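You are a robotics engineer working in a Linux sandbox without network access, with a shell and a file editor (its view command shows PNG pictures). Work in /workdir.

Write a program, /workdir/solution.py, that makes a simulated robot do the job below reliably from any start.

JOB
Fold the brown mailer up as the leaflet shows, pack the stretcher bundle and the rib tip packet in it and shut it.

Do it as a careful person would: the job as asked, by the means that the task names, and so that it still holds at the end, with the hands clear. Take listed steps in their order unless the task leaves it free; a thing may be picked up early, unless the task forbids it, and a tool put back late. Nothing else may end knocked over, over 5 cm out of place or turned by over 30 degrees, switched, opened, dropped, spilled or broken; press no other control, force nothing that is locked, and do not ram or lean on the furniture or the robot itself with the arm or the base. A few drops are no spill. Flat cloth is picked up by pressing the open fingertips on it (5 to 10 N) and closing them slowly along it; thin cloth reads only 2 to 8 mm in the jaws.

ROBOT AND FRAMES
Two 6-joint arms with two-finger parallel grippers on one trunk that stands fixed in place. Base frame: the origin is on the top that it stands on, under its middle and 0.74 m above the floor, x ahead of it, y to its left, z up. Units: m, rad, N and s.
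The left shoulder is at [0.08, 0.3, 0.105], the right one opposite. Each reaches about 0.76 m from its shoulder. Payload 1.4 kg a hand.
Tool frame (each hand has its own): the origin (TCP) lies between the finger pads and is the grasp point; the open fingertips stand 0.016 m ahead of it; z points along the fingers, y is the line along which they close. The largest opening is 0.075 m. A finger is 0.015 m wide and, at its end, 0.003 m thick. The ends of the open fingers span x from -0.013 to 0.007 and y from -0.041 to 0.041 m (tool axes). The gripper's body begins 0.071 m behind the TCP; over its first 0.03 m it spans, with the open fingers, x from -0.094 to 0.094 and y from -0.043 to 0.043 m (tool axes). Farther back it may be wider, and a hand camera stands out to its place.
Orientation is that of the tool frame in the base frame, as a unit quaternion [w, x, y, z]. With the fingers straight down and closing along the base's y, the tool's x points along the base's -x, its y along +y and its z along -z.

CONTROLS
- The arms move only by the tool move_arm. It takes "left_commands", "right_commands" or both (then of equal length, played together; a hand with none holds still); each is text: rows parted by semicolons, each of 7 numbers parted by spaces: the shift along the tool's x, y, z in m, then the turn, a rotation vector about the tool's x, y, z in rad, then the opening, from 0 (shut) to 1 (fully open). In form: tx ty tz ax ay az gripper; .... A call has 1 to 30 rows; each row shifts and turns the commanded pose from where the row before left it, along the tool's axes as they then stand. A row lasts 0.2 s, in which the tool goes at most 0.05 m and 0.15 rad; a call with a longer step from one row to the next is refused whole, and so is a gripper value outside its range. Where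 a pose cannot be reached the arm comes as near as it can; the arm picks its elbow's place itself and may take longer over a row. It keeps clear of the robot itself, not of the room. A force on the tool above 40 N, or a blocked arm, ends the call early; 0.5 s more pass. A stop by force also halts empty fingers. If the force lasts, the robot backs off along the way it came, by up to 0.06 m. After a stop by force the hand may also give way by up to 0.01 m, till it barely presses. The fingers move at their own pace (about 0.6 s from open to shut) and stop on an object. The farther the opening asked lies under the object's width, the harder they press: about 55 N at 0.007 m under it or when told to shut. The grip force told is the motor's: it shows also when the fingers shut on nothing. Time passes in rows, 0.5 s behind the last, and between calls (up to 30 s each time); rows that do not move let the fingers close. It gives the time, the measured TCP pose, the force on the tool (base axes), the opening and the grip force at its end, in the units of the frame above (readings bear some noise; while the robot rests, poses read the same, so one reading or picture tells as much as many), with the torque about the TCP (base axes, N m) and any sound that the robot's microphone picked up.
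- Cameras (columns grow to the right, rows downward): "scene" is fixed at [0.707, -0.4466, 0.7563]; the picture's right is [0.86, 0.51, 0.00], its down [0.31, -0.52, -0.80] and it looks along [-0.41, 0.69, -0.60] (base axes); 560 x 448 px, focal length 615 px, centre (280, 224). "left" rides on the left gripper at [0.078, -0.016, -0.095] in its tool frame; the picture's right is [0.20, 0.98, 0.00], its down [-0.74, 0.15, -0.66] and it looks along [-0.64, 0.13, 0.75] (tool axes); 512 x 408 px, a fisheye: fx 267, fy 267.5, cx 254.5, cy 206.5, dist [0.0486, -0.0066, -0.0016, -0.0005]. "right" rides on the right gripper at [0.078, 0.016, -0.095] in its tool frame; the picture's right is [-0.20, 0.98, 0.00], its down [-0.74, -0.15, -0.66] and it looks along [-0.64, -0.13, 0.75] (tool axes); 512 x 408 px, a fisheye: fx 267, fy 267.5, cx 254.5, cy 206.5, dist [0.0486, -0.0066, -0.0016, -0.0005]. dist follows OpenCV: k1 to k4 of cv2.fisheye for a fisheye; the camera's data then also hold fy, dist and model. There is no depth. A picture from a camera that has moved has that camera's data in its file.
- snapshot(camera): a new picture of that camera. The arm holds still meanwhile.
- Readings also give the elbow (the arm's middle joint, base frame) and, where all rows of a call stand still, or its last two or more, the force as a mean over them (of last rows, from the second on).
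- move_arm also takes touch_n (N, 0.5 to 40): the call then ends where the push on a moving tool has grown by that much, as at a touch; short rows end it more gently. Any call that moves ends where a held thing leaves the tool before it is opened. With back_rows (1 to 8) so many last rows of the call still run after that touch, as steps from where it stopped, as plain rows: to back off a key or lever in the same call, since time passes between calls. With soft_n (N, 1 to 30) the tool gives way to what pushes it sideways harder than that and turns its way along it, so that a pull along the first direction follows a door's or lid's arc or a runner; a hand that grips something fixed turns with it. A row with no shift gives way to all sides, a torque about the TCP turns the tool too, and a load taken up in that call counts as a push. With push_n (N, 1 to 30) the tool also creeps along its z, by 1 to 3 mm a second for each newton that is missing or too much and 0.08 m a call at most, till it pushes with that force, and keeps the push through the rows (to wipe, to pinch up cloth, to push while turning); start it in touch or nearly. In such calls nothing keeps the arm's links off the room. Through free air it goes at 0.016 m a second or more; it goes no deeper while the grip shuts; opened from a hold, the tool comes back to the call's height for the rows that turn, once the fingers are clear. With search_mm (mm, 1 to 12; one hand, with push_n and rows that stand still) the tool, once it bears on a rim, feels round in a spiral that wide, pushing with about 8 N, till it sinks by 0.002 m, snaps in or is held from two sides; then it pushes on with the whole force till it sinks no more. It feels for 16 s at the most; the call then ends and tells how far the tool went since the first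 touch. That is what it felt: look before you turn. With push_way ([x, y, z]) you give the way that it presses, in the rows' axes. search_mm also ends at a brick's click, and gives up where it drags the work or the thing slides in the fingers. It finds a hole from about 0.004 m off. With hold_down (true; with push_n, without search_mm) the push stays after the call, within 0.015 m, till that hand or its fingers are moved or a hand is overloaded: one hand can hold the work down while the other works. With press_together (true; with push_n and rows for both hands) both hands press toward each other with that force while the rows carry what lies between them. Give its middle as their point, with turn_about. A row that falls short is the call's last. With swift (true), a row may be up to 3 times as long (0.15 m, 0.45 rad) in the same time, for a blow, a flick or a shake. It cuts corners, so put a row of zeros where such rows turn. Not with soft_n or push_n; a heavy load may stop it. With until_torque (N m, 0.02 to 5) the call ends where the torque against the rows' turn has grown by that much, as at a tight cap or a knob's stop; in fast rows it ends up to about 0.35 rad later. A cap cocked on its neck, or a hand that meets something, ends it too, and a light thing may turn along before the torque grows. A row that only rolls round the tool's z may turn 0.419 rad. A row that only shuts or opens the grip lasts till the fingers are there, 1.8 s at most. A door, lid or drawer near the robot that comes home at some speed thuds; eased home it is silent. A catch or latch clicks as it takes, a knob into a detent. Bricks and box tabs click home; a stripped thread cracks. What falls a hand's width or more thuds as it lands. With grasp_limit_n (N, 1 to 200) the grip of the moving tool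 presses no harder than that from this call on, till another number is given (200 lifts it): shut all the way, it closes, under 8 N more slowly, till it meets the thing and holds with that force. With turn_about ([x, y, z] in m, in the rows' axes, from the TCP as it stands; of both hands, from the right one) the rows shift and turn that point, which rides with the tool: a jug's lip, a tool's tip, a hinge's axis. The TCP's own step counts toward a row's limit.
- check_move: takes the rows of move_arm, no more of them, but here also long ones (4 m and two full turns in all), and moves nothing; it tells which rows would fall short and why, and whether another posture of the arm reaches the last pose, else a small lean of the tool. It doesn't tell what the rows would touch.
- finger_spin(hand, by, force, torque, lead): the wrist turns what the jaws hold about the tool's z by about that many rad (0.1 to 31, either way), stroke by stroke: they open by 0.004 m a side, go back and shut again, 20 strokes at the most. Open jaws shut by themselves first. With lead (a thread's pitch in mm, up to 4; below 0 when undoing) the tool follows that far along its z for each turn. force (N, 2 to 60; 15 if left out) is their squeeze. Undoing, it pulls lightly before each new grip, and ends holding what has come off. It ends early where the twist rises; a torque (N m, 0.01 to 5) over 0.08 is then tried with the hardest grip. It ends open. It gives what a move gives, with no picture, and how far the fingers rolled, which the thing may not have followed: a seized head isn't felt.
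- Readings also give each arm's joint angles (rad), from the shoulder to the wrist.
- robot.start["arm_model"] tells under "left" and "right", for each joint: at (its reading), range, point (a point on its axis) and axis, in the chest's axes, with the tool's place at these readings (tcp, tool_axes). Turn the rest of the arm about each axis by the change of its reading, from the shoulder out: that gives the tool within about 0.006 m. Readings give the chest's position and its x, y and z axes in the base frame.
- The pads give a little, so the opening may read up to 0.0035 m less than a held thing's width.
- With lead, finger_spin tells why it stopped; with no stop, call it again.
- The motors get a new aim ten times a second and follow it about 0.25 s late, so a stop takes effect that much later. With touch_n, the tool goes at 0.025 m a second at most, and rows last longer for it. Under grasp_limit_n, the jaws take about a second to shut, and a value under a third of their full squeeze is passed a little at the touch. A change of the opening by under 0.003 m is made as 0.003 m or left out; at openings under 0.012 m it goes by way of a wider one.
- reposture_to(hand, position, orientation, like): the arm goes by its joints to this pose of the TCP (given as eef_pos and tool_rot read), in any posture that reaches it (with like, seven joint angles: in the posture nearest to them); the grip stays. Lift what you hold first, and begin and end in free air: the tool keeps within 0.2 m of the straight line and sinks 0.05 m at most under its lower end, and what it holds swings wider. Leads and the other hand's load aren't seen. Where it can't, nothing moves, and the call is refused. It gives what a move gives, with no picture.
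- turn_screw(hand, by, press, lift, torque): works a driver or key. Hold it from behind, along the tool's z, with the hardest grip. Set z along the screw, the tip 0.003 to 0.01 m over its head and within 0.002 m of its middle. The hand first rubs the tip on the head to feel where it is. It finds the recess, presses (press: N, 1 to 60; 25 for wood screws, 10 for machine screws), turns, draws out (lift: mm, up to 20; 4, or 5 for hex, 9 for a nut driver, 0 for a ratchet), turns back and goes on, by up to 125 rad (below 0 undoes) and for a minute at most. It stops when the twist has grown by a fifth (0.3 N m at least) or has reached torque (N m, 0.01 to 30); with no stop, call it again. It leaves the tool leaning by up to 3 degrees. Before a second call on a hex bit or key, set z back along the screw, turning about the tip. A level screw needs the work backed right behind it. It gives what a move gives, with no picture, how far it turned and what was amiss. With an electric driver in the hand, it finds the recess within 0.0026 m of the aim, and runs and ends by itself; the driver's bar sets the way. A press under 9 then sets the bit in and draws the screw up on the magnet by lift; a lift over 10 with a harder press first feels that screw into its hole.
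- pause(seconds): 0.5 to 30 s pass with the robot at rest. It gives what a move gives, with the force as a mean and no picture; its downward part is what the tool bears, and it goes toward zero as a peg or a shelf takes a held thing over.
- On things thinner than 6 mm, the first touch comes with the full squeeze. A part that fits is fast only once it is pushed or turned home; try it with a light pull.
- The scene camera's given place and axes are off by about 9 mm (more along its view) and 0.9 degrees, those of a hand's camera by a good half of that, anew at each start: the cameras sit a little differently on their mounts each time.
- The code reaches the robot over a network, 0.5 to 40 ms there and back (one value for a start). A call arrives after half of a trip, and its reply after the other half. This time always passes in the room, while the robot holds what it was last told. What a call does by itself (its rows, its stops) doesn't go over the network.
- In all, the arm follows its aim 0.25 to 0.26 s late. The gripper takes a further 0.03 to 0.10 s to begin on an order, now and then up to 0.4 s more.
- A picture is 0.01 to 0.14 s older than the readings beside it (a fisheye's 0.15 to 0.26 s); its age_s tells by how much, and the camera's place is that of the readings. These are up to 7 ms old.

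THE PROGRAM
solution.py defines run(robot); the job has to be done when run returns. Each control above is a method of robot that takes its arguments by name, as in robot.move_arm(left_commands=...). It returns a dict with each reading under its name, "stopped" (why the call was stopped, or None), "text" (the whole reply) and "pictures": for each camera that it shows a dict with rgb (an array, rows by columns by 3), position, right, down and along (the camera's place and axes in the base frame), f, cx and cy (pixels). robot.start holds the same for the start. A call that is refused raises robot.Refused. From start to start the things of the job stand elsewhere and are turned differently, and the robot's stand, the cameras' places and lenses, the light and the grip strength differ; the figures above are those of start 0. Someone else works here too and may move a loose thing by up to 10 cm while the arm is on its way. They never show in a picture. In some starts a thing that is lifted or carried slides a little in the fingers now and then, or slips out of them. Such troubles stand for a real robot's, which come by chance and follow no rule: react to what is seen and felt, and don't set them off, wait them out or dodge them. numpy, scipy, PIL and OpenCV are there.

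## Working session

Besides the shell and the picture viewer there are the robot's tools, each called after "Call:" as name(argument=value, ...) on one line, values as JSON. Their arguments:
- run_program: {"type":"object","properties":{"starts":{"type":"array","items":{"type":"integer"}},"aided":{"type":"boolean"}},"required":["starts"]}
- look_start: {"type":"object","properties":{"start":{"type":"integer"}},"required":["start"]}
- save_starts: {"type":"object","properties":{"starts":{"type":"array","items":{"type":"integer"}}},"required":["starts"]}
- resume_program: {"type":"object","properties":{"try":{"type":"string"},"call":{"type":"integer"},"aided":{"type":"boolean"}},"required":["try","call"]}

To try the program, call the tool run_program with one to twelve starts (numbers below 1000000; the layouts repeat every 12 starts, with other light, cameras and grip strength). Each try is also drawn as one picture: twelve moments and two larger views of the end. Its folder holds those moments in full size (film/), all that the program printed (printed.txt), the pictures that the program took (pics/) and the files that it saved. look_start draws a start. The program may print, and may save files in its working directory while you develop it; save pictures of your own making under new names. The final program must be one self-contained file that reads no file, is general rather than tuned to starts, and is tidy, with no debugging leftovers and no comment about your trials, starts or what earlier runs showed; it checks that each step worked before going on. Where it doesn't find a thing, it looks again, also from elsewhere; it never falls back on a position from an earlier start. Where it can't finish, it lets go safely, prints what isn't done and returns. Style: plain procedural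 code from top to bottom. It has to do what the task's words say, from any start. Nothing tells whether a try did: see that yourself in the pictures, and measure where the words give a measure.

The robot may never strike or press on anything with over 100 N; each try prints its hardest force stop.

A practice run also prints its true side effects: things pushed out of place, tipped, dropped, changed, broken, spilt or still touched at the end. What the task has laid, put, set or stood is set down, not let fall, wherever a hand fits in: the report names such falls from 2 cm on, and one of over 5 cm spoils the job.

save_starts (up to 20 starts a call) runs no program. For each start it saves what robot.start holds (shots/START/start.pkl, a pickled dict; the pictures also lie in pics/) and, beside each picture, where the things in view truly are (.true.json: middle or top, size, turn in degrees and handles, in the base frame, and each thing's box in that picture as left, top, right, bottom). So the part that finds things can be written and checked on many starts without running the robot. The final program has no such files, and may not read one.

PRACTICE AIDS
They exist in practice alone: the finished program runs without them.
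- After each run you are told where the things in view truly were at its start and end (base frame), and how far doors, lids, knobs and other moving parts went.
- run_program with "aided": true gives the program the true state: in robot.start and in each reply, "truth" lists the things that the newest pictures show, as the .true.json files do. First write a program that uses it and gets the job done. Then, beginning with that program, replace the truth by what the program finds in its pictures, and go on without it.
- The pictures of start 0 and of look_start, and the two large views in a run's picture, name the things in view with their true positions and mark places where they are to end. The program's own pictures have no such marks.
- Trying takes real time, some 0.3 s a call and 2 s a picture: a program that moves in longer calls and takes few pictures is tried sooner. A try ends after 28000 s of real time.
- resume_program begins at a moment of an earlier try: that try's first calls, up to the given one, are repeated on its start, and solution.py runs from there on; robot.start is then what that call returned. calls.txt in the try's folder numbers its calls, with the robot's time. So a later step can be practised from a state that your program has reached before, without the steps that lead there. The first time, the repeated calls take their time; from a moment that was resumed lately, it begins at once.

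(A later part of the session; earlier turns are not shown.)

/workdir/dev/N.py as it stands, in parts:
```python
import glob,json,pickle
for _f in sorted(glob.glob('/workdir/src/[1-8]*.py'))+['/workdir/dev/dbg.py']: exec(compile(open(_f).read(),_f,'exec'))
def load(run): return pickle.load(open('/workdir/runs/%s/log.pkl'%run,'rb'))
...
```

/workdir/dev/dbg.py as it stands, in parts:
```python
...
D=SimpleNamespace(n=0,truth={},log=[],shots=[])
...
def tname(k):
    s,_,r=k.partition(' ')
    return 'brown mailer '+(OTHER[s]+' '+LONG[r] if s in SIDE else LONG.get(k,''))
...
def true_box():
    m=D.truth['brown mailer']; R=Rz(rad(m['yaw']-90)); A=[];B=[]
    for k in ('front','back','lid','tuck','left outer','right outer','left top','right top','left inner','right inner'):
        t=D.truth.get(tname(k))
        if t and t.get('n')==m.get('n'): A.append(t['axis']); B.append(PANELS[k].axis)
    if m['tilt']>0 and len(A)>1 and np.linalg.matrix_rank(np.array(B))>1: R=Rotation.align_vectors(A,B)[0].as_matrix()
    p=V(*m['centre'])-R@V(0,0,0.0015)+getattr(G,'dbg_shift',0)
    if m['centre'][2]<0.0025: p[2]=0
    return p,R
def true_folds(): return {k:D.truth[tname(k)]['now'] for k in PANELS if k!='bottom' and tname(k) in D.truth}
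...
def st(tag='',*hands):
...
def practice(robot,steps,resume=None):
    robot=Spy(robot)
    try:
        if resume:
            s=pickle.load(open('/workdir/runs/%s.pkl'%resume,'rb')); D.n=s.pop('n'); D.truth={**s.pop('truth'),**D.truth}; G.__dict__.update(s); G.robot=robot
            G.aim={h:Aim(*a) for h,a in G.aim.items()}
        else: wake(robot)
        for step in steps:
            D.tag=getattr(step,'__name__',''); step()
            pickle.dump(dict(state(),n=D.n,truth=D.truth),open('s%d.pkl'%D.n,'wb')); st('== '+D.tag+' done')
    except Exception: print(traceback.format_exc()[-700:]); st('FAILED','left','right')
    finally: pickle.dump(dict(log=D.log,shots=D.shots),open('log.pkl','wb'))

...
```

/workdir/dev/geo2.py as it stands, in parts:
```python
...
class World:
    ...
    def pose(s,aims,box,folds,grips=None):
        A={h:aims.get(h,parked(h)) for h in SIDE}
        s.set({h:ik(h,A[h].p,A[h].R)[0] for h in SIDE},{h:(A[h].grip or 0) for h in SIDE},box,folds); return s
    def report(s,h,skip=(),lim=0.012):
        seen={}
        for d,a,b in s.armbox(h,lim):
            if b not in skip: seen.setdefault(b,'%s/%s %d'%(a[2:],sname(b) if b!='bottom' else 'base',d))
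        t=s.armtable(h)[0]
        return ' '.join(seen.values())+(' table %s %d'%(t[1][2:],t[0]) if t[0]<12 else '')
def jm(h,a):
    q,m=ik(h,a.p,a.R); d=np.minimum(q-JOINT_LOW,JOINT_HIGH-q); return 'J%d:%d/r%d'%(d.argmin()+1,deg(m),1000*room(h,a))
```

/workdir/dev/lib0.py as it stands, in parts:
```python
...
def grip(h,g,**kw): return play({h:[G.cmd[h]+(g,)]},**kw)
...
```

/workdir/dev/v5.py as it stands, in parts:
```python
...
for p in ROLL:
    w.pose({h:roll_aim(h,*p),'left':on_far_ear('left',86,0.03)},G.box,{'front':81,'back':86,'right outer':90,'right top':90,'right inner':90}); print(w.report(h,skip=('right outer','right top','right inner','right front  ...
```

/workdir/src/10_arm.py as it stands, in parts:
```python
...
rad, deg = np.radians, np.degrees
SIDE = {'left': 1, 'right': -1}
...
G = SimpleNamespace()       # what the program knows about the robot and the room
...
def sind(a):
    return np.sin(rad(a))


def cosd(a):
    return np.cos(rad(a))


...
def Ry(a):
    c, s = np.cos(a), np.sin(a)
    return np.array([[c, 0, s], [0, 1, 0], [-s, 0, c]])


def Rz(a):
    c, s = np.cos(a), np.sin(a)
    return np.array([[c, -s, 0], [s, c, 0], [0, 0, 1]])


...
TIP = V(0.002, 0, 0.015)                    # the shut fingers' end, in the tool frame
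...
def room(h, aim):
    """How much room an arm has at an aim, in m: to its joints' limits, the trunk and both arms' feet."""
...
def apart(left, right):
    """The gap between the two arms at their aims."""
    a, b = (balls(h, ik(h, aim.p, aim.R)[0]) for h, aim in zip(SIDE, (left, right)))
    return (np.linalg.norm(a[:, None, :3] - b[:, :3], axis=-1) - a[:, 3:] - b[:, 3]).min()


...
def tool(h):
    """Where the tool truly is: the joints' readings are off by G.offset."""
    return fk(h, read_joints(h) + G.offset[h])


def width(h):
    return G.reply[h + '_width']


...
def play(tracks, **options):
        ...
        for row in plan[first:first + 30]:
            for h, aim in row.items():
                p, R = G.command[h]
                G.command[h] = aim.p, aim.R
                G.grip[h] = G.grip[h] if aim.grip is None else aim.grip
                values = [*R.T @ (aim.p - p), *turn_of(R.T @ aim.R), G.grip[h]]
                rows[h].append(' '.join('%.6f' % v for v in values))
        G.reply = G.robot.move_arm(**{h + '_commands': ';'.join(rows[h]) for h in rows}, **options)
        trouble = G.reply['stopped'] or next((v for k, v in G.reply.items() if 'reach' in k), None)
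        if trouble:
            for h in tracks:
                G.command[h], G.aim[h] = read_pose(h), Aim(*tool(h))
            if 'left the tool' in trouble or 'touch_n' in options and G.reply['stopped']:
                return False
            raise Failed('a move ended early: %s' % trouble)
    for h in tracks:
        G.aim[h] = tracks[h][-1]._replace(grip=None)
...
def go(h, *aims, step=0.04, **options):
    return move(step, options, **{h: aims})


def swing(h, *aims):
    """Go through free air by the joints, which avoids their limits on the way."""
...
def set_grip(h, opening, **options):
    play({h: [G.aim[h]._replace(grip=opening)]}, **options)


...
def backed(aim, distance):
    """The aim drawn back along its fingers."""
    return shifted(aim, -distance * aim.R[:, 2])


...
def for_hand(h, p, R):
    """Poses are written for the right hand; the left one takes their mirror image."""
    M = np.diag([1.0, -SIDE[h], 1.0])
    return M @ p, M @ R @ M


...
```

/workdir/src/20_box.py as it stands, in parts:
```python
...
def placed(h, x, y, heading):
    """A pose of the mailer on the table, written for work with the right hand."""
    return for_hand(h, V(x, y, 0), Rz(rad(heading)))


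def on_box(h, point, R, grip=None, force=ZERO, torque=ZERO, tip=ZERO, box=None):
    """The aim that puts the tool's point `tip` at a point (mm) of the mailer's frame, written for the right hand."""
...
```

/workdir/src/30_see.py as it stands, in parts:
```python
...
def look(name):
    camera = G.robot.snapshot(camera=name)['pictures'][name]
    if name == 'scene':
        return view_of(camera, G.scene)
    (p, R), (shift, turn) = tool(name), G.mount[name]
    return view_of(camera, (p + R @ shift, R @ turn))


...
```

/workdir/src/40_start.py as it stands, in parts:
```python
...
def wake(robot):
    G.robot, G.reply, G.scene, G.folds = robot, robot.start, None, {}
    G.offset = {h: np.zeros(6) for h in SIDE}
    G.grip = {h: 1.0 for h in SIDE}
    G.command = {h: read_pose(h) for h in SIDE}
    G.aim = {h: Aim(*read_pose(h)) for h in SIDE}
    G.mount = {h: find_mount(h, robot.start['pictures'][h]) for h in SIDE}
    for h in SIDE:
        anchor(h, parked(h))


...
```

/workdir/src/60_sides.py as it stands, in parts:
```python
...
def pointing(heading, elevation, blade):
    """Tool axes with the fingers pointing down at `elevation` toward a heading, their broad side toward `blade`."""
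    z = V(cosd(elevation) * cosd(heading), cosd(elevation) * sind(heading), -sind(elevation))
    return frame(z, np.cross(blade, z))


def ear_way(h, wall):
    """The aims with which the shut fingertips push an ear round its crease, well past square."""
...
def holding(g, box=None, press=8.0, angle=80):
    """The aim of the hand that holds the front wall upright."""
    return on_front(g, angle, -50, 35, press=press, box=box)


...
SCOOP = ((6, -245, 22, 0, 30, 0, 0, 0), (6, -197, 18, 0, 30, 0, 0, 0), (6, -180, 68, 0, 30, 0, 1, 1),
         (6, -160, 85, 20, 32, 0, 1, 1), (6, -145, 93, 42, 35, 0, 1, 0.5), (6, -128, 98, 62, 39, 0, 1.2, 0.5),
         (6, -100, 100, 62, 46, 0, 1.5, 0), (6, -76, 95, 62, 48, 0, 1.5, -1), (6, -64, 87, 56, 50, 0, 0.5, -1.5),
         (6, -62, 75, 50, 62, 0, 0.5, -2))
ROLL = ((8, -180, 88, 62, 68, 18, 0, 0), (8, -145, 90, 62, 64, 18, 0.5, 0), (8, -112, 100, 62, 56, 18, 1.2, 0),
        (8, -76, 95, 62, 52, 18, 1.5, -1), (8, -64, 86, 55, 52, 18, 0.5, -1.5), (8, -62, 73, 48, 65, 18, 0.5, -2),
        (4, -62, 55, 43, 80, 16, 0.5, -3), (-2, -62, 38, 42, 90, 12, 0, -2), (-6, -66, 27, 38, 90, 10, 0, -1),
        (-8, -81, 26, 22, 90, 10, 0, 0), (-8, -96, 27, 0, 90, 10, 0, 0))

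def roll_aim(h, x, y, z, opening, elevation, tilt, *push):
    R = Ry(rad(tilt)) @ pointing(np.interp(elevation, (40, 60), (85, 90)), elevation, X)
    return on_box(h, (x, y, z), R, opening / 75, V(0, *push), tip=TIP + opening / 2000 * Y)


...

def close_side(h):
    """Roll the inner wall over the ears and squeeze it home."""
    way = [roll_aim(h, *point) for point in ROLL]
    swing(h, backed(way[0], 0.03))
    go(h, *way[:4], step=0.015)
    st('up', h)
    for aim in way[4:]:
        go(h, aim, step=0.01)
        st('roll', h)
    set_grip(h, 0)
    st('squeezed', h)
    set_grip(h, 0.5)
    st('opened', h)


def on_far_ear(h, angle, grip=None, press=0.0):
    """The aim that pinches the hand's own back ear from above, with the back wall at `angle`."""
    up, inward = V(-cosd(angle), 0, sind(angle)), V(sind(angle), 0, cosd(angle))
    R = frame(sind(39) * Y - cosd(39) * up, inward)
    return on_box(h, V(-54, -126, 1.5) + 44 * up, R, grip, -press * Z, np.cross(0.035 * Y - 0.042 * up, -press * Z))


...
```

Call:
resume_program(try="040_start5", call=182, aided=true)

```text
start 5: the program ran to its end; ended at 410 s after 11 calls; force stops 0; side effects: spares box lid is still touched; spares box right back ear is still touched; spares box left inner is still touched; spares box front is still touched; picture: runs/042_start5/film.png
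truly, at the start (base frame, m): brown mailer middle [0.166, 0.118, 0.002], turned 87.0 degrees; stretcher bundle middle [0.071, 0.634, 0.018], turned 77.0 degrees; brown mailer inside top [0.162, 0.118, 0.003], turned 87.0 degrees; rib tip packet middle [0.034, 0.496, 0.019], turned -12.0 degrees; brown mailer right front ear middle [0.258, 0.234, 0.002], turned to -0.0 degrees (shut 90.0, open 0.0); brown mailer right inner wall middle [0.178, 0.319, 0.002], turned to 0.0 degrees (shut 90.0, open 0.0); brown mailer right wall top middle [0.176, 0.285, 0.002], turned to 0.0 degrees (shut 90.0, open 0.0); brown mailer right outer wall middle [0.174, 0.25, 0.002], turned to -0.0 degrees (shut 90.0, open 0.0); brown mailer front wall middle [0.251, 0.113, 0.002], turned to 0.0 degrees (shut 90.0, open 0.0); brown mailer right back ear middle [0.09, 0.244, 0.002], turned to 0.0 degrees (shut 90.0, open 0.0); brown mailer left inner wall middle [0.154, -0.084, 0.002], turned to 0.0 degrees (shut 90.0, open 0.0); brown mailer left front ear middle [0.243, -0.008, 0.002], turned to -0.0 degrees (shut 90.0, open 0.0); brown mailer left wall top middle [0.156, -0.049, 0.002], turned to 0.0 degrees (shut 90.0, open 0.0); brown mailer back wall middle [0.081, 0.123, 0.002], turned to -0.0 degrees (shut 90.0, open 0.0); brown mailer left outer wall middle [0.158, -0.015, 0.002], turned to -0.0 degrees (shut 90.0, open 0.0); brown mailer right lid wing middle [0.004, 0.24, 0.002], turned to 0.0 degrees (shut 90.0, open 0.0)
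truly, at the end (base frame, m): brown mailer middle [0.272, 0.024, 0.002], turned 63.0 degrees; stretcher bundle middle [0.071, 0.634, 0.018], turned 77.0 degrees; brown mailer inside top [0.269, 0.026, 0.003], turned 63.0 degrees; rib tip packet middle [0.034, 0.496, 0.019], turned -12.0 degrees; brown mailer left outer wall middle [0.227, -0.067, 0.034], turned to 89.1 degrees (shut 90.0, open 0.0); brown mailer left inner wall middle [0.234, -0.053, 0.039], turned to 100.3 degrees (shut 90.0, open 0.0); brown mailer right back ear middle [0.275, 0.158, 0.032], turned to -0.8 degrees (shut 90.0, open 0.0); brown mailer left wall top middle [0.228, -0.064, 0.067], turned to 62.4 degrees (shut 90.0, open 0.0); brown mailer left front ear middle [0.261, -0.079, 0.036], turned to 89.3 degrees (shut 90.0, open 0.0); brown mailer left back ear middle [0.199, -0.048, 0.035], turned to 89.3 degrees (shut 90.0, open 0.0); brown mailer right lid wing middle [0.262, 0.155, 0.116], turned to -1.3 degrees (shut 90.0, open 0.0); brown mailer right outer wall middle [0.332, 0.142, 0.002], turned to 0.7 degrees (shut 90.0, open 0.0); brown mailer right wall top middle [0.347, 0.174, 0.002], turned to 1.1 degrees (shut 90.0, open 0.0); brown mailer right inner wall middle [0.363, 0.204, 0.004], turned to 1.2 degrees (shut 90.0, open 0.0); brown mailer left lid wing middle [0.162, -0.046, 0.117], turned to 0.5 degrees (shut 90.0, open 0.0); brown mailer front wall middle [0.326, -0.003, 0.032], turned to 79.9 degrees (shut 90.0, open 0.0)
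truly, parts that move: brown mailer right front ear turns from 90 (shut) to 0 (open) degrees: -0 at the start, -0 to -0 on the way, -0 at the end; brown mailer right inner wall turns from 90 (shut) to 0 (open) degrees: 0 at the start, 0 to 1.2 on the way, 1.2 at the end; brown mailer right wall top turns from 90 (shut) to 0 (open) degrees: 0 at the start, 0 to 1.1 on the way, 1.1 at the end; brown mailer right outer wall turns from 90 (shut) to 0 (open) degrees: -0 at the start, -0 to 0.7 on the way, 0.7 at the end; brown mailer front wall turns from 90 (shut) to 0 (open) degrees: 0 at the start, 0 to 81.4 on the way, 79.9 at the end; brown mailer right back ear turns from 90 (shut) to 0 (open) degrees: 0 at the start, -2.8 to 0 on the way, -0.8 at the end; brown mailer left inner wall turns from 90 (shut) to 0 (open) degrees: 0 at the start, 0 to 113.3 on the way, 100.3 at the end; brown mailer left front ear turns from 90 (shut) to 0 (open) degrees: -0 at the start, -0 to 90 on the way, 89.3 at the end
184 eased box 259,27,0 th -28 |fw=81 bw=85? Lfe=-6? Lbe=-2 Rfe=90 Rbe=90 Row=90 Rwt=64 Riw=109 | r tip [  6 -95  36] err [-1  0  1] 1deg w12.9
185 up box 260,27,3 th -27 pitch -2 roll 0 |fw=81 bw=85? Lfe=-6? Rfe=89 Rbe=90 Row=90 Rwt=64 Riw=109 | r tip [  6 -96  36] err [ 0 -2 -4] 1deg w12.6
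186 z 36 lean 1 box 260,27,0 th -27 |fw=81 bw=85? Lfe=-6? Rfe=89 Rbe=90 Row=90 Rwt=66 Riw=108 | r tip [  5 -96  35] err [ 0 -1 -4] 1deg w12.6
1.2 [-4.0, -3.8, 0.1] 
187 z 33 lean 2 box 260,27,0 th -27 |fw=81 bw=85? Lfe=-6? Rfe=90 Rbe=90 Row=90 Rwt=68 Riw=108 | r tip [  5 -97  31] err [ 0 -1 -4] 0deg w12.6
1.0 [-1.9, -3.0, 1.8] 
188 z 30 lean 3 box 260,27,0 th -27 |fw=81 bw=85? Lfe=-6? Rfe=90 Rbe=90 Row=90 Rwt=68 Riw=108 | r tip [  5 -97  30] err [ 0 -1 -3] 1deg w12.6
0.9 [-2.3, -1.8, 1.7] 
189 z 27 lean 5 box 260,27,0 th -27 |fw=81 bw=85? Lfe=-6? Rfe=90 Rbe=90 Row=90 Rwt=68 Riw=109 | r tip [  5 -98  27] err [ 1  0 -3] 1deg w12.6
1.5 [-4.2, -3.6, 1.5] 
190 z 24 lean 6 box 261,27,0 th -27 |fw=81 bw=85? Lfe=-6? Rfe=90 Rbe=90 Row=90 Rwt=68 Riw=110 | r tip [  5 -99  26] err [ 1  1 -1] 1deg w12.6
1.2 [-4.0, -3.7, 1.7] 
191 z 21 lean 8 box 261,27,0 th -27 |fw=81 bw=85? Lfe=-6? Rfe=90 Rbe=90 Row=90 Rwt=68 Riw=111 | r tip [  6 -99  26] err [2 2 2] 1deg w12.6
0.6 [-1.6, -2.7, 4.5] 
192 opened box 261,27,0 th -27 |fw=80 bw=85? Lfe=-6? Rfe=89 Rbe=89 Row=89 Rwt=62 Riw=100 | r tip [  6 -99  26] err [2 2 2] 1deg w37.4
193 == push done box 261,27,0 th -27 |fw=80 bw=85? Lfe=-6? Rfe=89 Rbe=89 Row=89 Rwt=62 Riw=100
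```

```bash
cd /workdir && cat > dev/x1.py <<'E'
def fine(h):
    F=true_folds(); o,t,i=(F[h+' '+k] for k in ('outer','top','inner'))
    y=100.7+63*cosd(o)+7*cosd(o+t)+64*cosd(o+t+i); z=1.5+63*sind(o)+7*sind(o+t)+64*sind(o+t+i)
    return '     %.1f %.1f %.1f tab %.2f z %.2f F %s %s'%(o,t,i,y-93.7,z,G.reply[h+'_contact_force'],'CLICK' if 'click' in G.reply['text'] else '')
def press():
    h=G.first
    go(h, roll_aim(h,10,-80,85,37,90,10,0,0), step=0.02, grasp_limit_n=200)
    R=Ry(rad(10))@pointing(90,90,Rz(rad(-35))@X)
    def at(z,f=0): return on_box(h,(8,-98,z),R,0.0,-f*Z,tip=TIP)
    go(h,at(80),step=0.02); print(fine(h))
    go(h,at(61),step=0.005); st('touch',h); print(fine(h))
    for f in (14,20,26,32,38,42):
        go(h, at(63,f), step=0.005); print(f,(G.box[1].T@(tool(h)[0]+tool(h)[1]@TIP-G.box[0])*1000).round(),fine(h))
    go(h,at(90),step=0.02); look('right'); st('off',h); print(fine(h))
def run(robot): practice(robot,[press],'035_start5/s191')
E
dev/mk dev/x1.py
```

```text
(no output)
```

Call:
resume_program(try="035_start5", call=191, aided=true)

```text
start 5: the program ran to its end; ended at 417 s after 11 calls; force stops 0; side effects: spares box right back ear is still touched; picture: runs/043_start5/film.png
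truly, at the start (base frame, m): brown mailer middle [0.166, 0.118, 0.002], turned 87.0 degrees; stretcher bundle middle [0.071, 0.634, 0.018], turned 77.0 degrees; brown mailer inside top [0.162, 0.118, 0.003], turned 87.0 degrees; rib tip packet middle [0.034, 0.496, 0.019], turned -12.0 degrees; brown mailer right front ear middle [0.258, 0.234, 0.002], turned to -0.0 degrees (shut 90.0, open 0.0); brown mailer right inner wall middle [0.178, 0.319, 0.002], turned to 0.0 degrees (shut 90.0, open 0.0); brown mailer right wall top middle [0.176, 0.285, 0.002], turned to 0.0 degrees (shut 90.0, open 0.0); brown mailer right outer wall middle [0.174, 0.25, 0.002], turned to -0.0 degrees (shut 90.0, open 0.0); brown mailer front wall middle [0.251, 0.113, 0.002], turned to 0.0 degrees (shut 90.0, open 0.0); brown mailer right back ear middle [0.09, 0.244, 0.002], turned to 0.0 degrees (shut 90.0, open 0.0); brown mailer left inner wall middle [0.154, -0.084, 0.002], turned to 0.0 degrees (shut 90.0, open 0.0); brown mailer left front ear middle [0.243, -0.008, 0.002], turned to -0.0 degrees (shut 90.0, open 0.0); brown mailer left wall top middle [0.156, -0.049, 0.002], turned to 0.0 degrees (shut 90.0, open 0.0); brown mailer back wall middle [0.081, 0.123, 0.002], turned to -0.0 degrees (shut 90.0, open 0.0); brown mailer left outer wall middle [0.158, -0.015, 0.002], turned to -0.0 degrees (shut 90.0, open 0.0); brown mailer right lid wing middle [0.004, 0.24, 0.002], turned to 0.0 degrees (shut 90.0, open 0.0)
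truly, at the end (base frame, m): brown mailer middle [0.273, 0.024, 0.003], turned 64.0 degrees; stretcher bundle middle [0.071, 0.634, 0.018], turned 77.0 degrees; brown mailer inside top [0.269, 0.026, 0.005], turned 64.0 degrees; rib tip packet middle [0.034, 0.496, 0.019], turned -12.0 degrees; brown mailer right back ear middle [0.275, 0.158, 0.031], turned to -0.5 degrees (shut 90.0, open 0.0); brown mailer left wall top middle [0.228, -0.063, 0.067], turned to 80.3 degrees (shut 90.0, open 0.0); brown mailer right lid wing middle [0.264, 0.154, 0.117], turned to -1.3 degrees (shut 90.0, open 0.0); brown mailer left inner wall middle [0.231, -0.06, 0.036], turned to 99.0 degrees (shut 90.0, open 0.0); brown mailer left outer wall middle [0.227, -0.066, 0.035], turned to 89.6 degrees (shut 90.0, open 0.0); brown mailer left front ear middle [0.257, -0.077, 0.035], turned to 89.5 degrees (shut 90.0, open 0.0); brown mailer right outer wall middle [0.331, 0.143, 0.004], turned to 0.7 degrees (shut 90.0, open 0.0); brown mailer left lid wing middle [0.165, -0.049, 0.117], turned to 0.5 degrees (shut 90.0, open 0.0); brown mailer right wall top middle [0.347, 0.174, 0.004], turned to 1.1 degrees (shut 90.0, open 0.0); brown mailer left back ear middle [0.2, -0.049, 0.034], turned to 89.5 degrees (shut 90.0, open 0.0); brown mailer right inner wall middle [0.362, 0.205, 0.006], turned to 1.2 degrees (shut 90.0, open 0.0); brown mailer right front ear middle [0.377, 0.107, 0.035], turned to -6.2 degrees (shut 90.0, open 0.0)
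truly, parts that move: brown mailer right front ear turns from 90 (shut) to 0 (open) degrees: -0 at the start, -6.2 to -0 on the way, -6.2 at the end; brown mailer right inner wall turns from 90 (shut) to 0 (open) degrees: 0 at the start, 0 to 1.2 on the way, 1.2 at the end; brown mailer right wall top turns from 90 (shut) to 0 (open) degrees: 0 at the start, 0 to 1.1 on the way, 1.1 at the end; brown mailer right outer wall turns from 90 (shut) to 0 (open) degrees: -0 at the start, -0 to 0.7 on the way, 0.7 at the end; brown mailer front wall turns from 90 (shut) to 0 (open) degrees: 0 at the start, 0 to 82.6 on the way, 82.6 at the end; brown mailer right back ear turns from 90 (shut) to 0 (open) degrees: 0 at the start, -0.6 to 0 on the way, -0.5 at the end; brown mailer left inner wall turns from 90 (shut) to 0 (open) degrees: 0 at the start, 0 to 108.5 on the way, 99 at the end; brown mailer left front ear turns from 90 (shut) to 0 (open) degrees: -0 at the start, -0 to 89.6 on the way, 89.5 at the end
     89.8 70.5 108.5 tab -0.71 z 2.87 F [1.7, 1.3, 1.2] 
194 touch box 262,27,0 th -26 |fw=82? bw=85? Lfe=-6 Rfe=90 Rbe=90 Row=90 Rwt=70 Riw=108 | r tip [  6 -96  67] err [-1  2  4] 1deg w0.0
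     89.8 70.5 108.5 tab -0.71 z 2.87 F [1.9, 0.3, 3.0] 
14 [  9. -98.  60.]      89.8 71.8 107.2 tab -0.76 z 2.72 F [0.1, 0.8, 12.2] 
20 [  9. -99.  60.]      89.8 75.3 103.9 tab -0.66 z 2.31 F [-0.9, -0.2, 16.4] 
26 [  9. -99.  59.]      89.6 77.3 101.9 tab -0.72 z 2.10 F [0.0, -0.8, 20.2] 
32 [   8. -101.   54.]      89.6 78.3 100.9 tab -0.74 z 1.98 F [-2.3, -0.2, 24.9] 
38 [   8. -102.   54.]      89.6 79.2 100.0 tab -0.77 z 1.87 F [0.6, 3.5, 30.2] 
42 [   7. -102.   53.]      89.6 80.3 99.0 tab -0.68 z 1.74 F [-0.6, -0.5, 32.7] 
  ! 201 heard click, click
202 off box 262,27,2 th -26 |fw=83? bw=85? Lfe=-6 Rfe=90 Rbe=90 Row=90 Rwt=80 Riw=99 | r tip [  8 -98  86] err [ 1 -1 -5] 1deg w0.0
     89.6 80.3 99.0 tab -0.68 z 1.74 F [0.0, 0.1, -2.1] CLICK
202 == press done box 262,27,2 th -26 |fw=83? bw=85? Lfe=-6 Rfe=90 Rbe=90 Row=90 Rwt=80 Riw=99
```

```bash
cd /workdir
cat > dev/x1.py <<'E'
def fine(h):
    F=true_folds(); o,t,i=(F[h+' '+k] for k in ('outer','top','inner'))
    y=100.7+63*cosd(o)+7*cosd(o+t)+64*cosd(o+t+i); z=1.5+63*sind(o)+7*sind(o+t)+64*sind(o+t+i)
    p,R=tool(h); c,B=true_box(); tip=(B.T@(p+R@(TIP+width(h)/2*Y*-SIDE[h])-c)*1000).round().astype(int)
    print('%d tip %s w%.1f | %.1f %.1f%s %.1f tab %.1f z %.1f fw %.0f bw %.0f F %.0f g %.0f'%(D.n,tip,1000*width(h),o,t,'?'*(D.truth[tname(h+' top')]['n']<D.n),i,y-93.7,z,F['front'],F['back'],G.reply[h+'_contact_force'][2],G.reply[h+'_gripper_force']))
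R2=((8,-77,80,42,56,18,1,-3),(8,-79,67,30,60,17,0,-7),(7,-81,59,26,65,16,0,-12),(7,-83,54,22,72,15,0,-15),
    (6,-72,52,33,80,14,0,-3),(3,-66,38,38,90,12,0,-2),(3,-68,27,35,90,10,0,-1),(3,-81,26,22,90,10,0,0),(3,-96,27,0,90,10,0,0))
def close():
    h=G.first
    way = [roll_aim(h, *point) for point in ROLL[:4]+R2]
    swing(h, backed(way[0], 0.03))
    go(h, *way[:4], step=0.015); fine(h)
    for a in way[4:]: go(h,a,step=0.01); fine(h)
    set_grip(h,0); fine(h)
def push():
    h=G.first
    set_grip(h,0,grasp_limit_n=12); fine(h)
    for f in (18,30):
        go(h, roll_aim(h,3,-96,27,0,90,10,0,-f), step=0.01); fine(h)
    set_grip(h,0.5,grasp_limit_n=200); fine(h)
def run(robot): practice(robot,[close,push],'032_start5/s177')
E
dev/mk dev/x1.py
```

```text
(no output)
```

Call:
resume_program(try="032_start5", call=177, aided=true)

```text
start 5: the program ran to its end; ended at 408 s after 16 calls; force stops 0; side effects: spares box lid is still touched; spares box right back ear is still touched; spares box left inner is still touched; spares box front is still touched; picture: runs/044_start5/film.png
truly, at the start (base frame, m): brown mailer middle [0.166, 0.118, 0.002], turned 87.0 degrees; stretcher bundle middle [0.071, 0.634, 0.018], turned 77.0 degrees; brown mailer inside top [0.162, 0.118, 0.003], turned 87.0 degrees; rib tip packet middle [0.034, 0.496, 0.019], turned -12.0 degrees; brown mailer right front ear middle [0.258, 0.234, 0.002], turned to -0.0 degrees (shut 90.0, open 0.0); brown mailer right inner wall middle [0.178, 0.319, 0.002], turned to 0.0 degrees (shut 90.0, open 0.0); brown mailer right wall top middle [0.176, 0.285, 0.002], turned to 0.0 degrees (shut 90.0, open 0.0); brown mailer right outer wall middle [0.174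, 0.25, 0.002], turned to -0.0 degrees (shut 90.0, open 0.0); brown mailer front wall middle [0.251, 0.113, 0.002], turned to 0.0 degrees (shut 90.0, open 0.0); brown mailer right back ear middle [0.09, 0.244, 0.002], turned to 0.0 degrees (shut 90.0, open 0.0); brown mailer left inner wall middle [0.154, -0.084, 0.002], turned to 0.0 degrees (shut 90.0, open 0.0); brown mailer left front ear middle [0.243, -0.008, 0.002], turned to -0.0 degrees (shut 90.0, open 0.0); brown mailer left wall top middle [0.156, -0.049, 0.002], turned to 0.0 degrees (shut 90.0, open 0.0); brown mailer back wall middle [0.081, 0.123, 0.002], turned to -0.0 degrees (shut 90.0, open 0.0); brown mailer left outer wall middle [0.158, -0.015, 0.002], turned to -0.0 degrees (shut 90.0, open 0.0); brown mailer right lid wing middle [0.004, 0.24, 0.002], turned to 0.0 degrees (shut 90.0, open 0.0)
truly, at the end (base frame, m): brown mailer middle [0.27, 0.024, 0.003], turned 64.0 degrees; stretcher bundle middle [0.071, 0.634, 0.018], turned 77.0 degrees; brown mailer inside top [0.267, 0.025, 0.004], turned 64.0 degrees; rib tip packet middle [0.034, 0.496, 0.019], turned -12.0 degrees; brown mailer left outer wall middle [0.228, -0.067, 0.036], turned to 89.8 degrees (shut 90.0, open 0.0); brown mailer left inner wall middle [0.232, -0.06, 0.039], turned to 110.3 degrees (shut 90.0, open 0.0); brown mailer right back ear middle [0.272, 0.158, 0.033], turned to 0.1 degrees (shut 90.0, open 0.0); brown mailer left front ear middle [0.261, -0.08, 0.036], turned to 89.5 degrees (shut 90.0, open 0.0); brown mailer left wall top middle [0.231, -0.065, 0.068], turned to 65.6 degrees (shut 90.0, open 0.0); brown mailer left back ear middle [0.199, -0.05, 0.038], turned to 89.5 degrees (shut 90.0, open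 0.0); brown mailer right lid wing middle [0.258, 0.156, 0.118], turned to -1.3 degrees (shut 90.0, open 0.0); brown mailer right outer wall middle [0.327, 0.143, 0.001], turned to 0.6 degrees (shut 90.0, open 0.0); brown mailer right wall top middle [0.342, 0.175, 0.001], turned to 1.1 degrees (shut 90.0, open 0.0); brown mailer right inner wall middle [0.357, 0.206, 0.003], turned to 1.2 degrees (shut 90.0, open 0.0); brown mailer left lid wing middle [0.161, -0.047, 0.121], turned to 0.5 degrees (shut 90.0, open 0.0); brown mailer front wall middle [0.325, -0.002, 0.031], turned to 80.9 degrees (shut 90.0, open 0.0)
truly, parts that move: brown mailer right front ear turns from 90 (shut) to 0 (open) degrees: -0 at the start, -6.2 to -0 on the way, -6.2 at the end; brown mailer right inner wall turns from 90 (shut) to 0 (open) degrees: 0 at the start, 0 to 1.2 on the way, 1.2 at the end; brown mailer right wall top turns from 90 (shut) to 0 (open) degrees: 0 at the start, 0 to 1.1 on the way, 1.1 at the end; brown mailer right outer wall turns from 90 (shut) to 0 (open) degrees: -0 at the start, -0 to 0.7 on the way, 0.6 at the end; brown mailer front wall turns from 90 (shut) to 0 (open) degrees: 0 at the start, 0 to 81.7 on the way, 80.9 at the end; brown mailer right back ear turns from 90 (shut) to 0 (open) degrees: 0 at the start, -1.6 to 0.1 on the way, 0.1 at the end; brown mailer left inner wall turns from 90 (shut) to 0 (open) degrees: 0 at the start, 0 to 112.1 on the way, 110.3 at the end; brown mailer left front ear turns from 90 (shut) to 0 (open) degrees: -0 at the start, -0 to 93 on the way, 89.5 at the end
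179 tip [ 10 -76 101] w62.3 | 88.4 29.0? 2.5 tab -26.4 z 126.2 fw 80 bw 85 F 2 g 0
180 tip [  8 -76  82] w42.7 | 85.0 29.0? 7.7 tab -24.0 z 125.1 fw 80 bw 85 F 3 g 1
181 tip [  8 -82  66] w29.7 | 83.6 29.0? 12.6 tab -25.6 z 122.9 fw 80 bw 85 F 4 g 1
182 tip [  6 -82  62] w26.6 | 86.1 29.0? 22.6 tab -39.0 z 113.8 fw 80 bw 85 F 10 g 4
  ! 183 stopped stopped in row 5 (right hand): the held thing left the tool; the commanded pose is now the measured one
183 tip [ 10 -81  45] w22.0 | 88.4 29.0? 74.7 tab -57.0 z 57.3 fw 81 bw 85 F 0 g 3
184 tip [ 10 -75  49] w33.3 | 86.8 29.0? 61.6 tab -56.5 z 73.6 fw 81 bw 85 F 1 g 1
185 tip [  7 -67  37] w38.1 | 87.3 29.0? 67.8 tab -57.0 z 66.1 fw 81 bw 85 F 0 g 0
186 tip [  7 -69  30] w34.3 | 88.2 29.0? 70.3 tab -57.7 z 62.3 fw 81 bw 85 F 4 g 0
187 tip [  7 -81  26] w21.7 | 89.2 29.0? 86.4 tab -53.6 z 44.0 fw 81 bw 85 F 2 g 2
188 tip [  7 -93  28] w8.4 | 90.3 29.0? 112.0 tab -36.8 z 20.7 fw 82 bw 85 F -0 g 52
189 tip [  7 -93  27] w8.4 | 90.3 29.0? 112.1 tab -36.7 z 20.6 fw 82 bw 85 F 1 g 52
189 == close done box 260,27,0 th -27 |fw=82 bw=85 Lfe=-6? Rfe=90 Rbe=90 Row=90 Rwt=29? Riw=112
190 tip [  8 -93  27] w9.1 | 90.3 29.0? 112.0 tab -36.8 z 20.7 fw 82 bw 85 F 1 g 13
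191 tip [  9 -93  25] w9.1 | 90.3 29.0? 111.8 tab -36.9 z 20.8 fw 82 bw 85 F 18 g 13
192 tip [  9 -95  22] w9.1 | 90.4 29.0? 109.0 tab -39.4 z 22.7 fw 82 bw 85 F 25 g 14
193 tip [ 10 -91  16] w36.7 | 89.8 29.0? 110.3 tab -38.1 z 22.3 fw 81 bw 85 F 26 g 0
193 == push done box 259,27,2 th -26 pitch 2 roll -1 |fw=81 bw=85? Lfe=-6 Rfe=90 Rbe=90 Row=90 Rwt=29? Riw=110
```

```bash
cd /workdir && cat > dev/w2.py <<'E'
from N import *
import sys
for run in sys.argv[1:]:
  for e in load(run)['log']:
    T=e['truth']; h='right'; iw=T[tname(h+' inner')]; D.truth=T; c,B=true_box()
    d=B.T@(np.array(iw['handles'][0])-iw['pivot']); a=deg(np.arctan2(d[2],-d[1]))%360; F=true_folds()
    print(e['n'],'outer',F[h+' outer'],'top~%.0f'%(a-F[h+' outer']-F[h+' inner']),F[h+' top'],'inner',F[h+' inner'],'fw',F['front'],'bw',F['back'],'ears',F[h+' front ear'],F[h+' back ear'])
E
cd dev && python3 w2.py 044_start5
```

```text
178 outer 46.8 top~29 29.0 inner 1.4 fw 80.3 bw 84.7 ears 83.7 82.4
179 outer 88.4 top~36 29.0 inner 2.5 fw 80.3 bw 84.7 ears 89.1 89.2
180 outer 85.0 top~57 29.0 inner 7.7 fw 79.7 bw 84.7 ears 88.2 88.7
181 outer 83.6 top~84 29.0 inner 12.6 fw 79.7 bw 84.7 ears 87.9 88.4
182 outer 86.1 top~79 29.0 inner 22.6 fw 80.0 bw 84.7 ears 93.0 88.8
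183 outer 88.4 top~76 29.0 inner 74.7 fw 81.3 bw 84.7 ears 89.1 89.2
184 outer 86.8 top~71 29.0 inner 61.6 fw 81.2 bw 84.7 ears 88.8 89.0
185 outer 87.3 top~70 29.0 inner 67.8 fw 81.3 bw 84.6 ears 88.9 89.0
186 outer 88.2 top~76 29.0 inner 70.3 fw 81.1 bw 84.6 ears 89.1 89.2
187 outer 89.2 top~76 29.0 inner 86.4 fw 81.4 bw 84.6 ears 89.9 89.4
188 outer 90.3 top~68 29.0 inner 112.0 fw 81.6 bw 84.7 ears 89.9 89.9
189 outer 90.3 top~68 29.0 inner 112.1 fw 81.7 bw 84.7 ears 89.9 89.9
190 outer 90.3 top~68 29.0 inner 112.0 fw 81.7 bw 84.7 ears 89.9 89.9
191 outer 90.3 top~68 29.0 inner 111.8 fw 81.7 bw 84.7 ears 89.9 89.8
192 outer 90.4 top~72 29.0 inner 109.0 fw 81.7 bw 84.7 ears 89.9 89.9
193 outer 89.8 top~66 29.0 inner 110.3 fw 80.9 bw 84.7 ears 89.5 89.5
```

```bash
cd /workdir && python3 - <<'E'
s=open('src/60_sides.py').read()
a=s.index("        (4, -62, 55, 43, 80, 16"); b=s.index("def roll_aim")
s=s[:a]+"""        (6, -62, 55, 43, 80, 16, 0.5, -3), (4, -64, 38, 40, 90, 12, 0, -2), (3, -68, 27, 35, 90, 10, 0, -1),
        (3, -81, 26, 22, 90, 10, 0, 0), (3, -96, 27, 0, 90, 10, 0, 0))


"""+s[b:]
a=s.index("def close_side"); b=s.index("def on_far_ear")
s=s[:a]+'''def tip_on_box(h):
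    """Where the middle between the fingertips is in the mailer's frame (mm), written for the right hand."""
    (p, R), (c, B) = tool(h), G.box
    return for_hand(h, 1000 * B.T @ (p + R @ TIP - c), R)[0]


def seat_tabs(h):
    """Squeeze the inner wall upright and rub it down, so that its tabs catch. Gives the wall's place."""
    set_grip(h, 0)
    st('squeezed', h)
    wall, aim = tip_on_box(h)[1], G.aim[h]
    set_grip(h, 0, grasp_limit_n=13)
    go(h, aim._replace(force=-30 * Z), aim._replace(force=-30 * Z), step=0.005)
    st('rubbed', h)
    go(h, aim._replace(force=-8 * Z), step=0.01)
    set_grip(h, 10.6 / 75, grasp_limit_n=200)
    st('eased', h)
    set_grip(h, 0.3)
    st('opened', h)
    go(h, roll_aim(h, 6, wall + 12, 88, 24, 90, 10, 0, 0), step=0.02)
    return wall


def press_top(h, wall):
    """Press on the wall's top until the tabs click."""
    def on_top(y, z, push=0):
        return on_box(h, (8, y, z), pointing(90, 90, Rz(rad(60)) @ X), 0.0, -push * Z, tip=TIP)

    y = wall + 0.5
    go(h, on_top(y, 88), on_top(y, 74), step=0.02)
    y += wall + 0.5 - tip_on_box(h)[1]
    go(h, on_top(y, 74), on_top(y, 61), step=0.005)
    st('touch', h)
    G.heard = ''
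    for push in (20, 28, 35):
        go(h, on_top(y, 63, push), on_top(y, 63, push), step=0.005)
        st('press', h)
        if 'click' in G.heard:
            break
    go(h, on_top(y, 63), on_top(y, 95), step=0.02)
    return 'click' in G.heard


def close_side(h):
    """Roll the inner wall over the ears and lock it."""
    way = [roll_aim(h, *point) for point in ROLL]
    swing(h, backed(way[0], 0.03))
    go(h, *way[:4], step=0.015)
    go(h, *way[4:], step=0.01)
    print(press_top(h, seat_tabs(h)))


'''+s[b:]
open('src/60_sides.py','w').write(s)
s=open('src/10_arm.py').read()
s=s.replace("""        trouble = G.reply['stopped'] or""","""        G.heard += str(G.reply.get('heard', ''))
        trouble = G.reply['stopped'] or""")
open('src/10_arm.py','w').write(s)
s=open('src/40_start.py').read()
s=s.replace("G.robot, G.reply, G.scene, G.folds = robot, robot.start, None, {}","G.robot, G.reply, G.scene, G.folds, G.heard = robot, robot.start, None, {}, ''")
open('src/40_start.py','w').write(s)
s=open('dev/dbg.py').read()
s=s.replace("G.__dict__.update(s); G.robot=robot","G.heard=''; G.__dict__.update(s); G.robot=robot")
open('dev/dbg.py','w').write(s)
E
cat > dev/w3.py <<'E'
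from geo2 import *
h='right'
for nm,box in (('p1',placed(h,0.26,0.03,-27)),('p1b',placed(h,0.28,0.035,-27)),('p2',placed(h,0.21,-0.025,8)),('p2b',placed(h,0.26,-0.025,8))):
    G.box=box
    print(nm,[ (yaw,jm(h,on_box(h,(8,-96,88),pointing(90,90,Rz(rad(yaw))@X),tip=TIP))) for yaw in (-35,0,35,60,90)])
E
cd dev && python3 w3.py; cd ..; cat > dev/x1.py <<'E'
def close(): close_side(G.first); look('right')
def run(robot): practice(robot,[close],'032_start5/s177')
E
dev/mk dev/x1.py
```

```text
p1 [(-35, 'J6:8/r38'), (0, 'J4:17/r75'), (35, 'J4:16/r71'), (60, 'J4:15/r69'), (90, 'J4:15/r68')]
p1b [(-35, 'J6:10/r47'), (0, 'J4:16/r72'), (35, 'J4:15/r67'), (60, 'J4:14/r65'), (90, 'J4:14/r64')]
p2 [(-35, 'J4:17/r76'), (0, 'J4:17/r75'), (35, 'J4:17/r50'), (60, 'J4:17/r58'), (90, 'J4:17/r76')]
p2b [(-35, 'J4:17/r74'), (0, 'J4:16/r71'), (35, 'J4:16/r69'), (60, 'J4:16/r70'), (90, 'J4:16/r73')]
```

Call:
resume_program(try="032_start5", call=177, aided=true)

```text
start 5: the program ran to its end; ended at 415 s after 16 calls; force stops 0; side effects: spares box right back ear is still touched; picture: runs/045_start5/film.png
truly, at the start (base frame, m): brown mailer middle [0.166, 0.118, 0.002], turned 87.0 degrees; stretcher bundle middle [0.071, 0.634, 0.018], turned 77.0 degrees; brown mailer inside top [0.162, 0.118, 0.003], turned 87.0 degrees; rib tip packet middle [0.034, 0.496, 0.019], turned -12.0 degrees; brown mailer right front ear middle [0.258, 0.234, 0.002], turned to -0.0 degrees (shut 90.0, open 0.0); brown mailer right inner wall middle [0.178, 0.319, 0.002], turned to 0.0 degrees (shut 90.0, open 0.0); brown mailer right wall top middle [0.176, 0.285, 0.002], turned to 0.0 degrees (shut 90.0, open 0.0); brown mailer right outer wall middle [0.174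, 0.25, 0.002], turned to -0.0 degrees (shut 90.0, open 0.0); brown mailer front wall middle [0.251, 0.113, 0.002], turned to 0.0 degrees (shut 90.0, open 0.0); brown mailer right back ear middle [0.09, 0.244, 0.002], turned to 0.0 degrees (shut 90.0, open 0.0); brown mailer left inner wall middle [0.154, -0.084, 0.002], turned to 0.0 degrees (shut 90.0, open 0.0); brown mailer left front ear middle [0.243, -0.008, 0.002], turned to -0.0 degrees (shut 90.0, open 0.0); brown mailer left wall top middle [0.156, -0.049, 0.002], turned to 0.0 degrees (shut 90.0, open 0.0); brown mailer back wall middle [0.081, 0.123, 0.002], turned to -0.0 degrees (shut 90.0, open 0.0); brown mailer left outer wall middle [0.158, -0.015, 0.002], turned to -0.0 degrees (shut 90.0, open 0.0); brown mailer right lid wing middle [0.004, 0.24, 0.002], turned to 0.0 degrees (shut 90.0, open 0.0)
truly, at the end (base frame, m): brown mailer middle [0.272, 0.024, 0.003], turned 63.0 degrees; stretcher bundle middle [0.071, 0.634, 0.018], turned 77.0 degrees; brown mailer inside top [0.268, 0.026, 0.005], turned 63.0 degrees; rib tip packet middle [0.034, 0.496, 0.019], turned -12.0 degrees; brown mailer right back ear middle [0.275, 0.158, 0.031], turned to -1.2 degrees (shut 90.0, open 0.0); brown mailer left wall top middle [0.226, -0.062, 0.067], turned to 82.7 degrees (shut 90.0, open 0.0); brown mailer right lid wing middle [0.264, 0.154, 0.117], turned to -1.3 degrees (shut 90.0, open 0.0); brown mailer right outer wall middle [0.331, 0.142, 0.003], turned to 0.6 degrees (shut 90.0, open 0.0); brown mailer left lid wing middle [0.163, -0.047, 0.117], turned to 0.5 degrees (shut 90.0, open 0.0); brown mailer left inner wall middle [0.229, -0.059, 0.036], turned to 96.6 degrees (shut 90.0, open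 0.0); brown mailer left outer wall middle [0.225, -0.066, 0.035], turned to 89.6 degrees (shut 90.0, open 0.0); brown mailer left front ear middle [0.255, -0.077, 0.035], turned to 89.5 degrees (shut 90.0, open 0.0); brown mailer right wall top middle [0.347, 0.173, 0.004], turned to 1.1 degrees (shut 90.0, open 0.0); brown mailer left back ear middle [0.199, -0.048, 0.034], turned to 89.5 degrees (shut 90.0, open 0.0); brown mailer right inner wall middle [0.363, 0.204, 0.006], turned to 1.2 degrees (shut 90.0, open 0.0); brown mailer right front ear middle [0.377, 0.106, 0.035], turned to -6.2 degrees (shut 90.0, open 0.0)
truly, parts that move: brown mailer right front ear turns from 90 (shut) to 0 (open) degrees: -0 at the start, -6.2 to -0 on the way, -6.2 at the end; brown mailer right inner wall turns from 90 (shut) to 0 (open) degrees: 0 at the start, 0 to 1.2 on the way, 1.2 at the end; brown mailer right wall top turns from 90 (shut) to 0 (open) degrees: 0 at the start, 0 to 1.1 on the way, 1.1 at the end; brown mailer right outer wall turns from 90 (shut) to 0 (open) degrees: -0 at the start, -0 to 0.7 on the way, 0.6 at the end; brown mailer front wall turns from 90 (shut) to 0 (open) degrees: 0 at the start, 0 to 82.6 on the way, 82.6 at the end; brown mailer right back ear turns from 90 (shut) to 0 (open) degrees: 0 at the start, -1.9 to 0 on the way, -1.2 at the end; brown mailer left inner wall turns from 90 (shut) to 0 (open) degrees: 0 at the start, 0 to 112 on the way, 96.6 at the end; brown mailer left front ear turns from 90 (shut) to 0 (open) degrees: -0 at the start, -0 to 90.3 on the way, 89.5 at the end
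181 squeezed box 259,27,0 th -28 |fw=81 bw=85 Lfe=-6? Lbe=-2 Rfe=90 Rbe=90 Row=90 Rwt=29? Riw=112 | r tip [  7 -96  38] err [-1 -1  8] 1deg w8.8
183 rubbed box 260,27,0 th -27 |fw=82 bw=85 Lfe=-6? Lbe=-2 Rfe=90 Rbe=90 Row=90 Rwt=29? Riw=103 | r tip [  7 -99  23] err [ 1 -4 -7] 1deg w9.1
185 eased box 260,27,0 th -27 |fw=82 bw=85 Lfe=-6? Rfe=90 Rbe=90 Row=90 Rwt=29? Riw=105 | r tip [  7 -96  25] err [ 2 -1 -4] 1deg w10.5
186 opened box 261,27,0 th -27 |fw=82 bw=85 Lfe=-6? Rfe=90 Rbe=90 Row=90 Rwt=29? Riw=105 | r tip [  7 -97  25] err [ 2 -1 -5] 1deg w22.4
189 touch box 261,27,0 th -27 |fw=82 bw=85? l=-2? Lfe=-6 Rfe=90 Rbe=90 Row=90 Rwt=29? Riw=105 | r tip [  9 -97  66] err [0 2 3] 1deg w0.0
190 press box 261,27,0 th -27 |fw=82 bw=85? l=-2? Lfe=-6 Rfe=90 Rbe=89 Row=90 Rwt=29? Riw=100 | r tip [ 10 -97  64] err [ 0  2 -2] 1deg w0.0
  ! 191 heard click, click
191 press box 261,27,0 th -27 |fw=83 bw=85? l=-2? Lfe=-6 Rfe=90 Rbe=89 Row=90 Rwt=29? Riw=98 | r tip [ 10 -98  62] err [ 1  1 -4] 1deg w0.0
True
193 == close done box 261,27,2 th -27 |fw=83? bw=85? Lfe=-6 Rfe=90 Rbe=90 Row=90 Rwt=83 Riw=97
```

```bash
cd /workdir
cat > dev/w3.py <<'E'
from geo2 import *
W=World()
h='left'; g='right'; G.first='right'; G.edge=0.295; W.edge=0.3
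F={'front':83,'back':83,'right front ear':90,'right back ear':90,'right outer':90,'right top':83,'right inner':97}
G.folds=F
for x in (0.215,0.26):
 for y in (-0.025,0.03,0.09):
  out=[]
  for th in (0,8):
    G.box=placed(h,x,y,th); way=ear_way(h,'front'); out.append('fe%d r%d/a%d'%(th,1000*min(room(h,a) for a in way+[backed(way[0],0.08)]),1000*min(apart(a,holding(g)) for a in way)))
  for th in (20,28):
    G.box=placed(h,x,y,th); way=ear_way(h,'back'); out.append('be%d r%d/a%d'%(th,1000*min(room(h,a) for a in way+[backed(way[0],0.08)]),1000*min(apart(a,holding(g)) for a in way)))
  for th in (-5,4,12):
    G.box=placed(h,x,y,th); way=[roll_aim(h,*p) for p in SCOOP[:7]]; w2=[roll_aim(h,*p) for p in ROLL[3:]]
    out.append('th%d sc r%d ro r%d/a%d hold r%d'%(th,1000*min(room(h,a) for a in way),1000*min(room(h,a) for a in w2),1000*min(apart(a,holding(g)) for a in w2),1000*room(g,holding(g))))
  print(x,y,' | '.join(out))
G.box=placed(h,0.215,0.06,4)
for p in SCOOP[3:]+ROLL:
    a=roll_aim(h,*p); W.pose({h:a,g:holding(g)},G.box,{**F,'left front ear':85,'left back ear':85}); print(p[:6],jm(h,a),W.report(h,skip=('left outer','left top','left inner','left front ear','left back ear')))
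G.box=placed(h,0.215,0.06,28)
for a in ear_way(h,'back'):
    W.pose({h:a,g:holding(g)},G.box,F); print('be',jm(h,a),W.report(h,skip=('left back ear',)))
E
cd dev && python3 w3.py
```

```text
0.215 -0.025 fe0 r43/a31 | fe8 r11/a31 | be20 r4/a71 | be28 r33/a71 | th-5 sc r-70 ro r23/a11 hold r166 | th4 sc r-27 ro r36/a20 hold r136 | th12 sc r7 ro r54/a28 hold r112
0.215 0.03 fe0 r81/a31 | fe8 r63/a31 | be20 r19/a71 | be28 r54/a71 | th-5 sc r-76 ro r68/a3 hold r140 | th4 sc r-21 ro r76/a12 hold r110 | th12 sc r18 ro r70/a21 hold r84
0.215 0.09 fe0 r118/a31 | fe8 r112/a31 | be20 r-15/a71 | be28 r39/a71 | th-5 sc r-48 ro r81/a-2 hold r124 | th4 sc r-13 ro r64/a6 hold r95 | th12 sc r30 ro r48/a14 hold r68
0.26 -0.025 fe0 r34/a31 | fe8 r2/a31 | be20 r46/a71 | be28 r51/a71 | th-5 sc r-26 ro r55/a16 hold r181 | th4 sc r17 ro r72/a25 hold r175 | th12 sc r38 ro r55/a33 hold r149
0.26 0.03 fe0 r86/a31 | fe8 r48/a31 | be20 r61/a71 | be28 r80/a71 | th-5 sc r-31 ro r78/a8 hold r166 | th4 sc r22 ro r63/a17 hold r152 | th12 sc r62 ro r48/a26 hold r126
0.26 0.09 fe0 r131/a31 | fe8 r93/a31 | be20 r14/a71 | be28 r65/a71 | th-5 sc r-14 ro r61/a2 hold r140 | th4 sc r28 ro r41/a11 hold r139 | th12 sc r74 ro r22/a19 hold r113
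(6, -160, 85, 20, 32, 0) J5:31/r11 
(6, -145, 93, 42, 35, 0) J3:33/r19 
(6, -128, 98, 62, 39, 0) J3:35/r30 
(6, -100, 100, 62, 46, 0) J3:41/r58 
(6, -76, 95, 62, 48, 0) J3:43/r80 
(6, -64, 87, 56, 50, 0) J3:45/r95 cam/Llw 10
(6, -62, 75, 50, 62, 0) J4:47/r104 cam/Llw 10
(8, -180, 88, 62, 68, 18) J4:16/r52 
(8, -145, 90, 62, 64, 18) J4:20/r68 
(8, -112, 100, 62, 56, 18) J4:28/r79 
(8, -76, 95, 62, 52, 18) J4:39/r101 
(8, -64, 86, 55, 52, 18) J4:42/r113 
(8, -62, 73, 48, 65, 18) J4:30/r131 
(6, -62, 55, 43, 80, 16) J4:20/r88 
(4, -64, 38, 40, 90, 12) J4:17/r74 cam/l 6 f1-/fw 6 cam/lt 7 cam/Llw 12
(3, -68, 27, 35, 90, 10) J4:21/r91 cam/l -1 f1-/fw -1 cam/lt 4 cam/Llw 9
(3, -81, 26, 22, 90, 10) J4:21/r94 f1-/fw -2 cam/l -1 cam/Llw 2 cam/lt 5
(3, -96, 27, 0, 90, 10) J4:21/r94 cam/Llw -1 cam/l -1 f1+/fw -1 cam/lt 4
be J3:30/r69 cam/Llw -2
be J6:32/r97 cam/Llw 11 f0-/Low 12
be J6:30/r114 f0+/Low 11
be J6:27/r121 f0-/Low 0 f2-/Liw 12
be J6:24/r105 f0-/Low 0 f2-/Liw 0 plate/Llw 4
be J6:21/r92 f0+/base 0 plate/Llw 2 f0-/Low 12 f2-/Liw 12
be J6:17/r76 plate/Llw -1 f0+/base 11
be J6:14/r63 plate/Llw -10 f0+/bw 9 f0+/base 11
```

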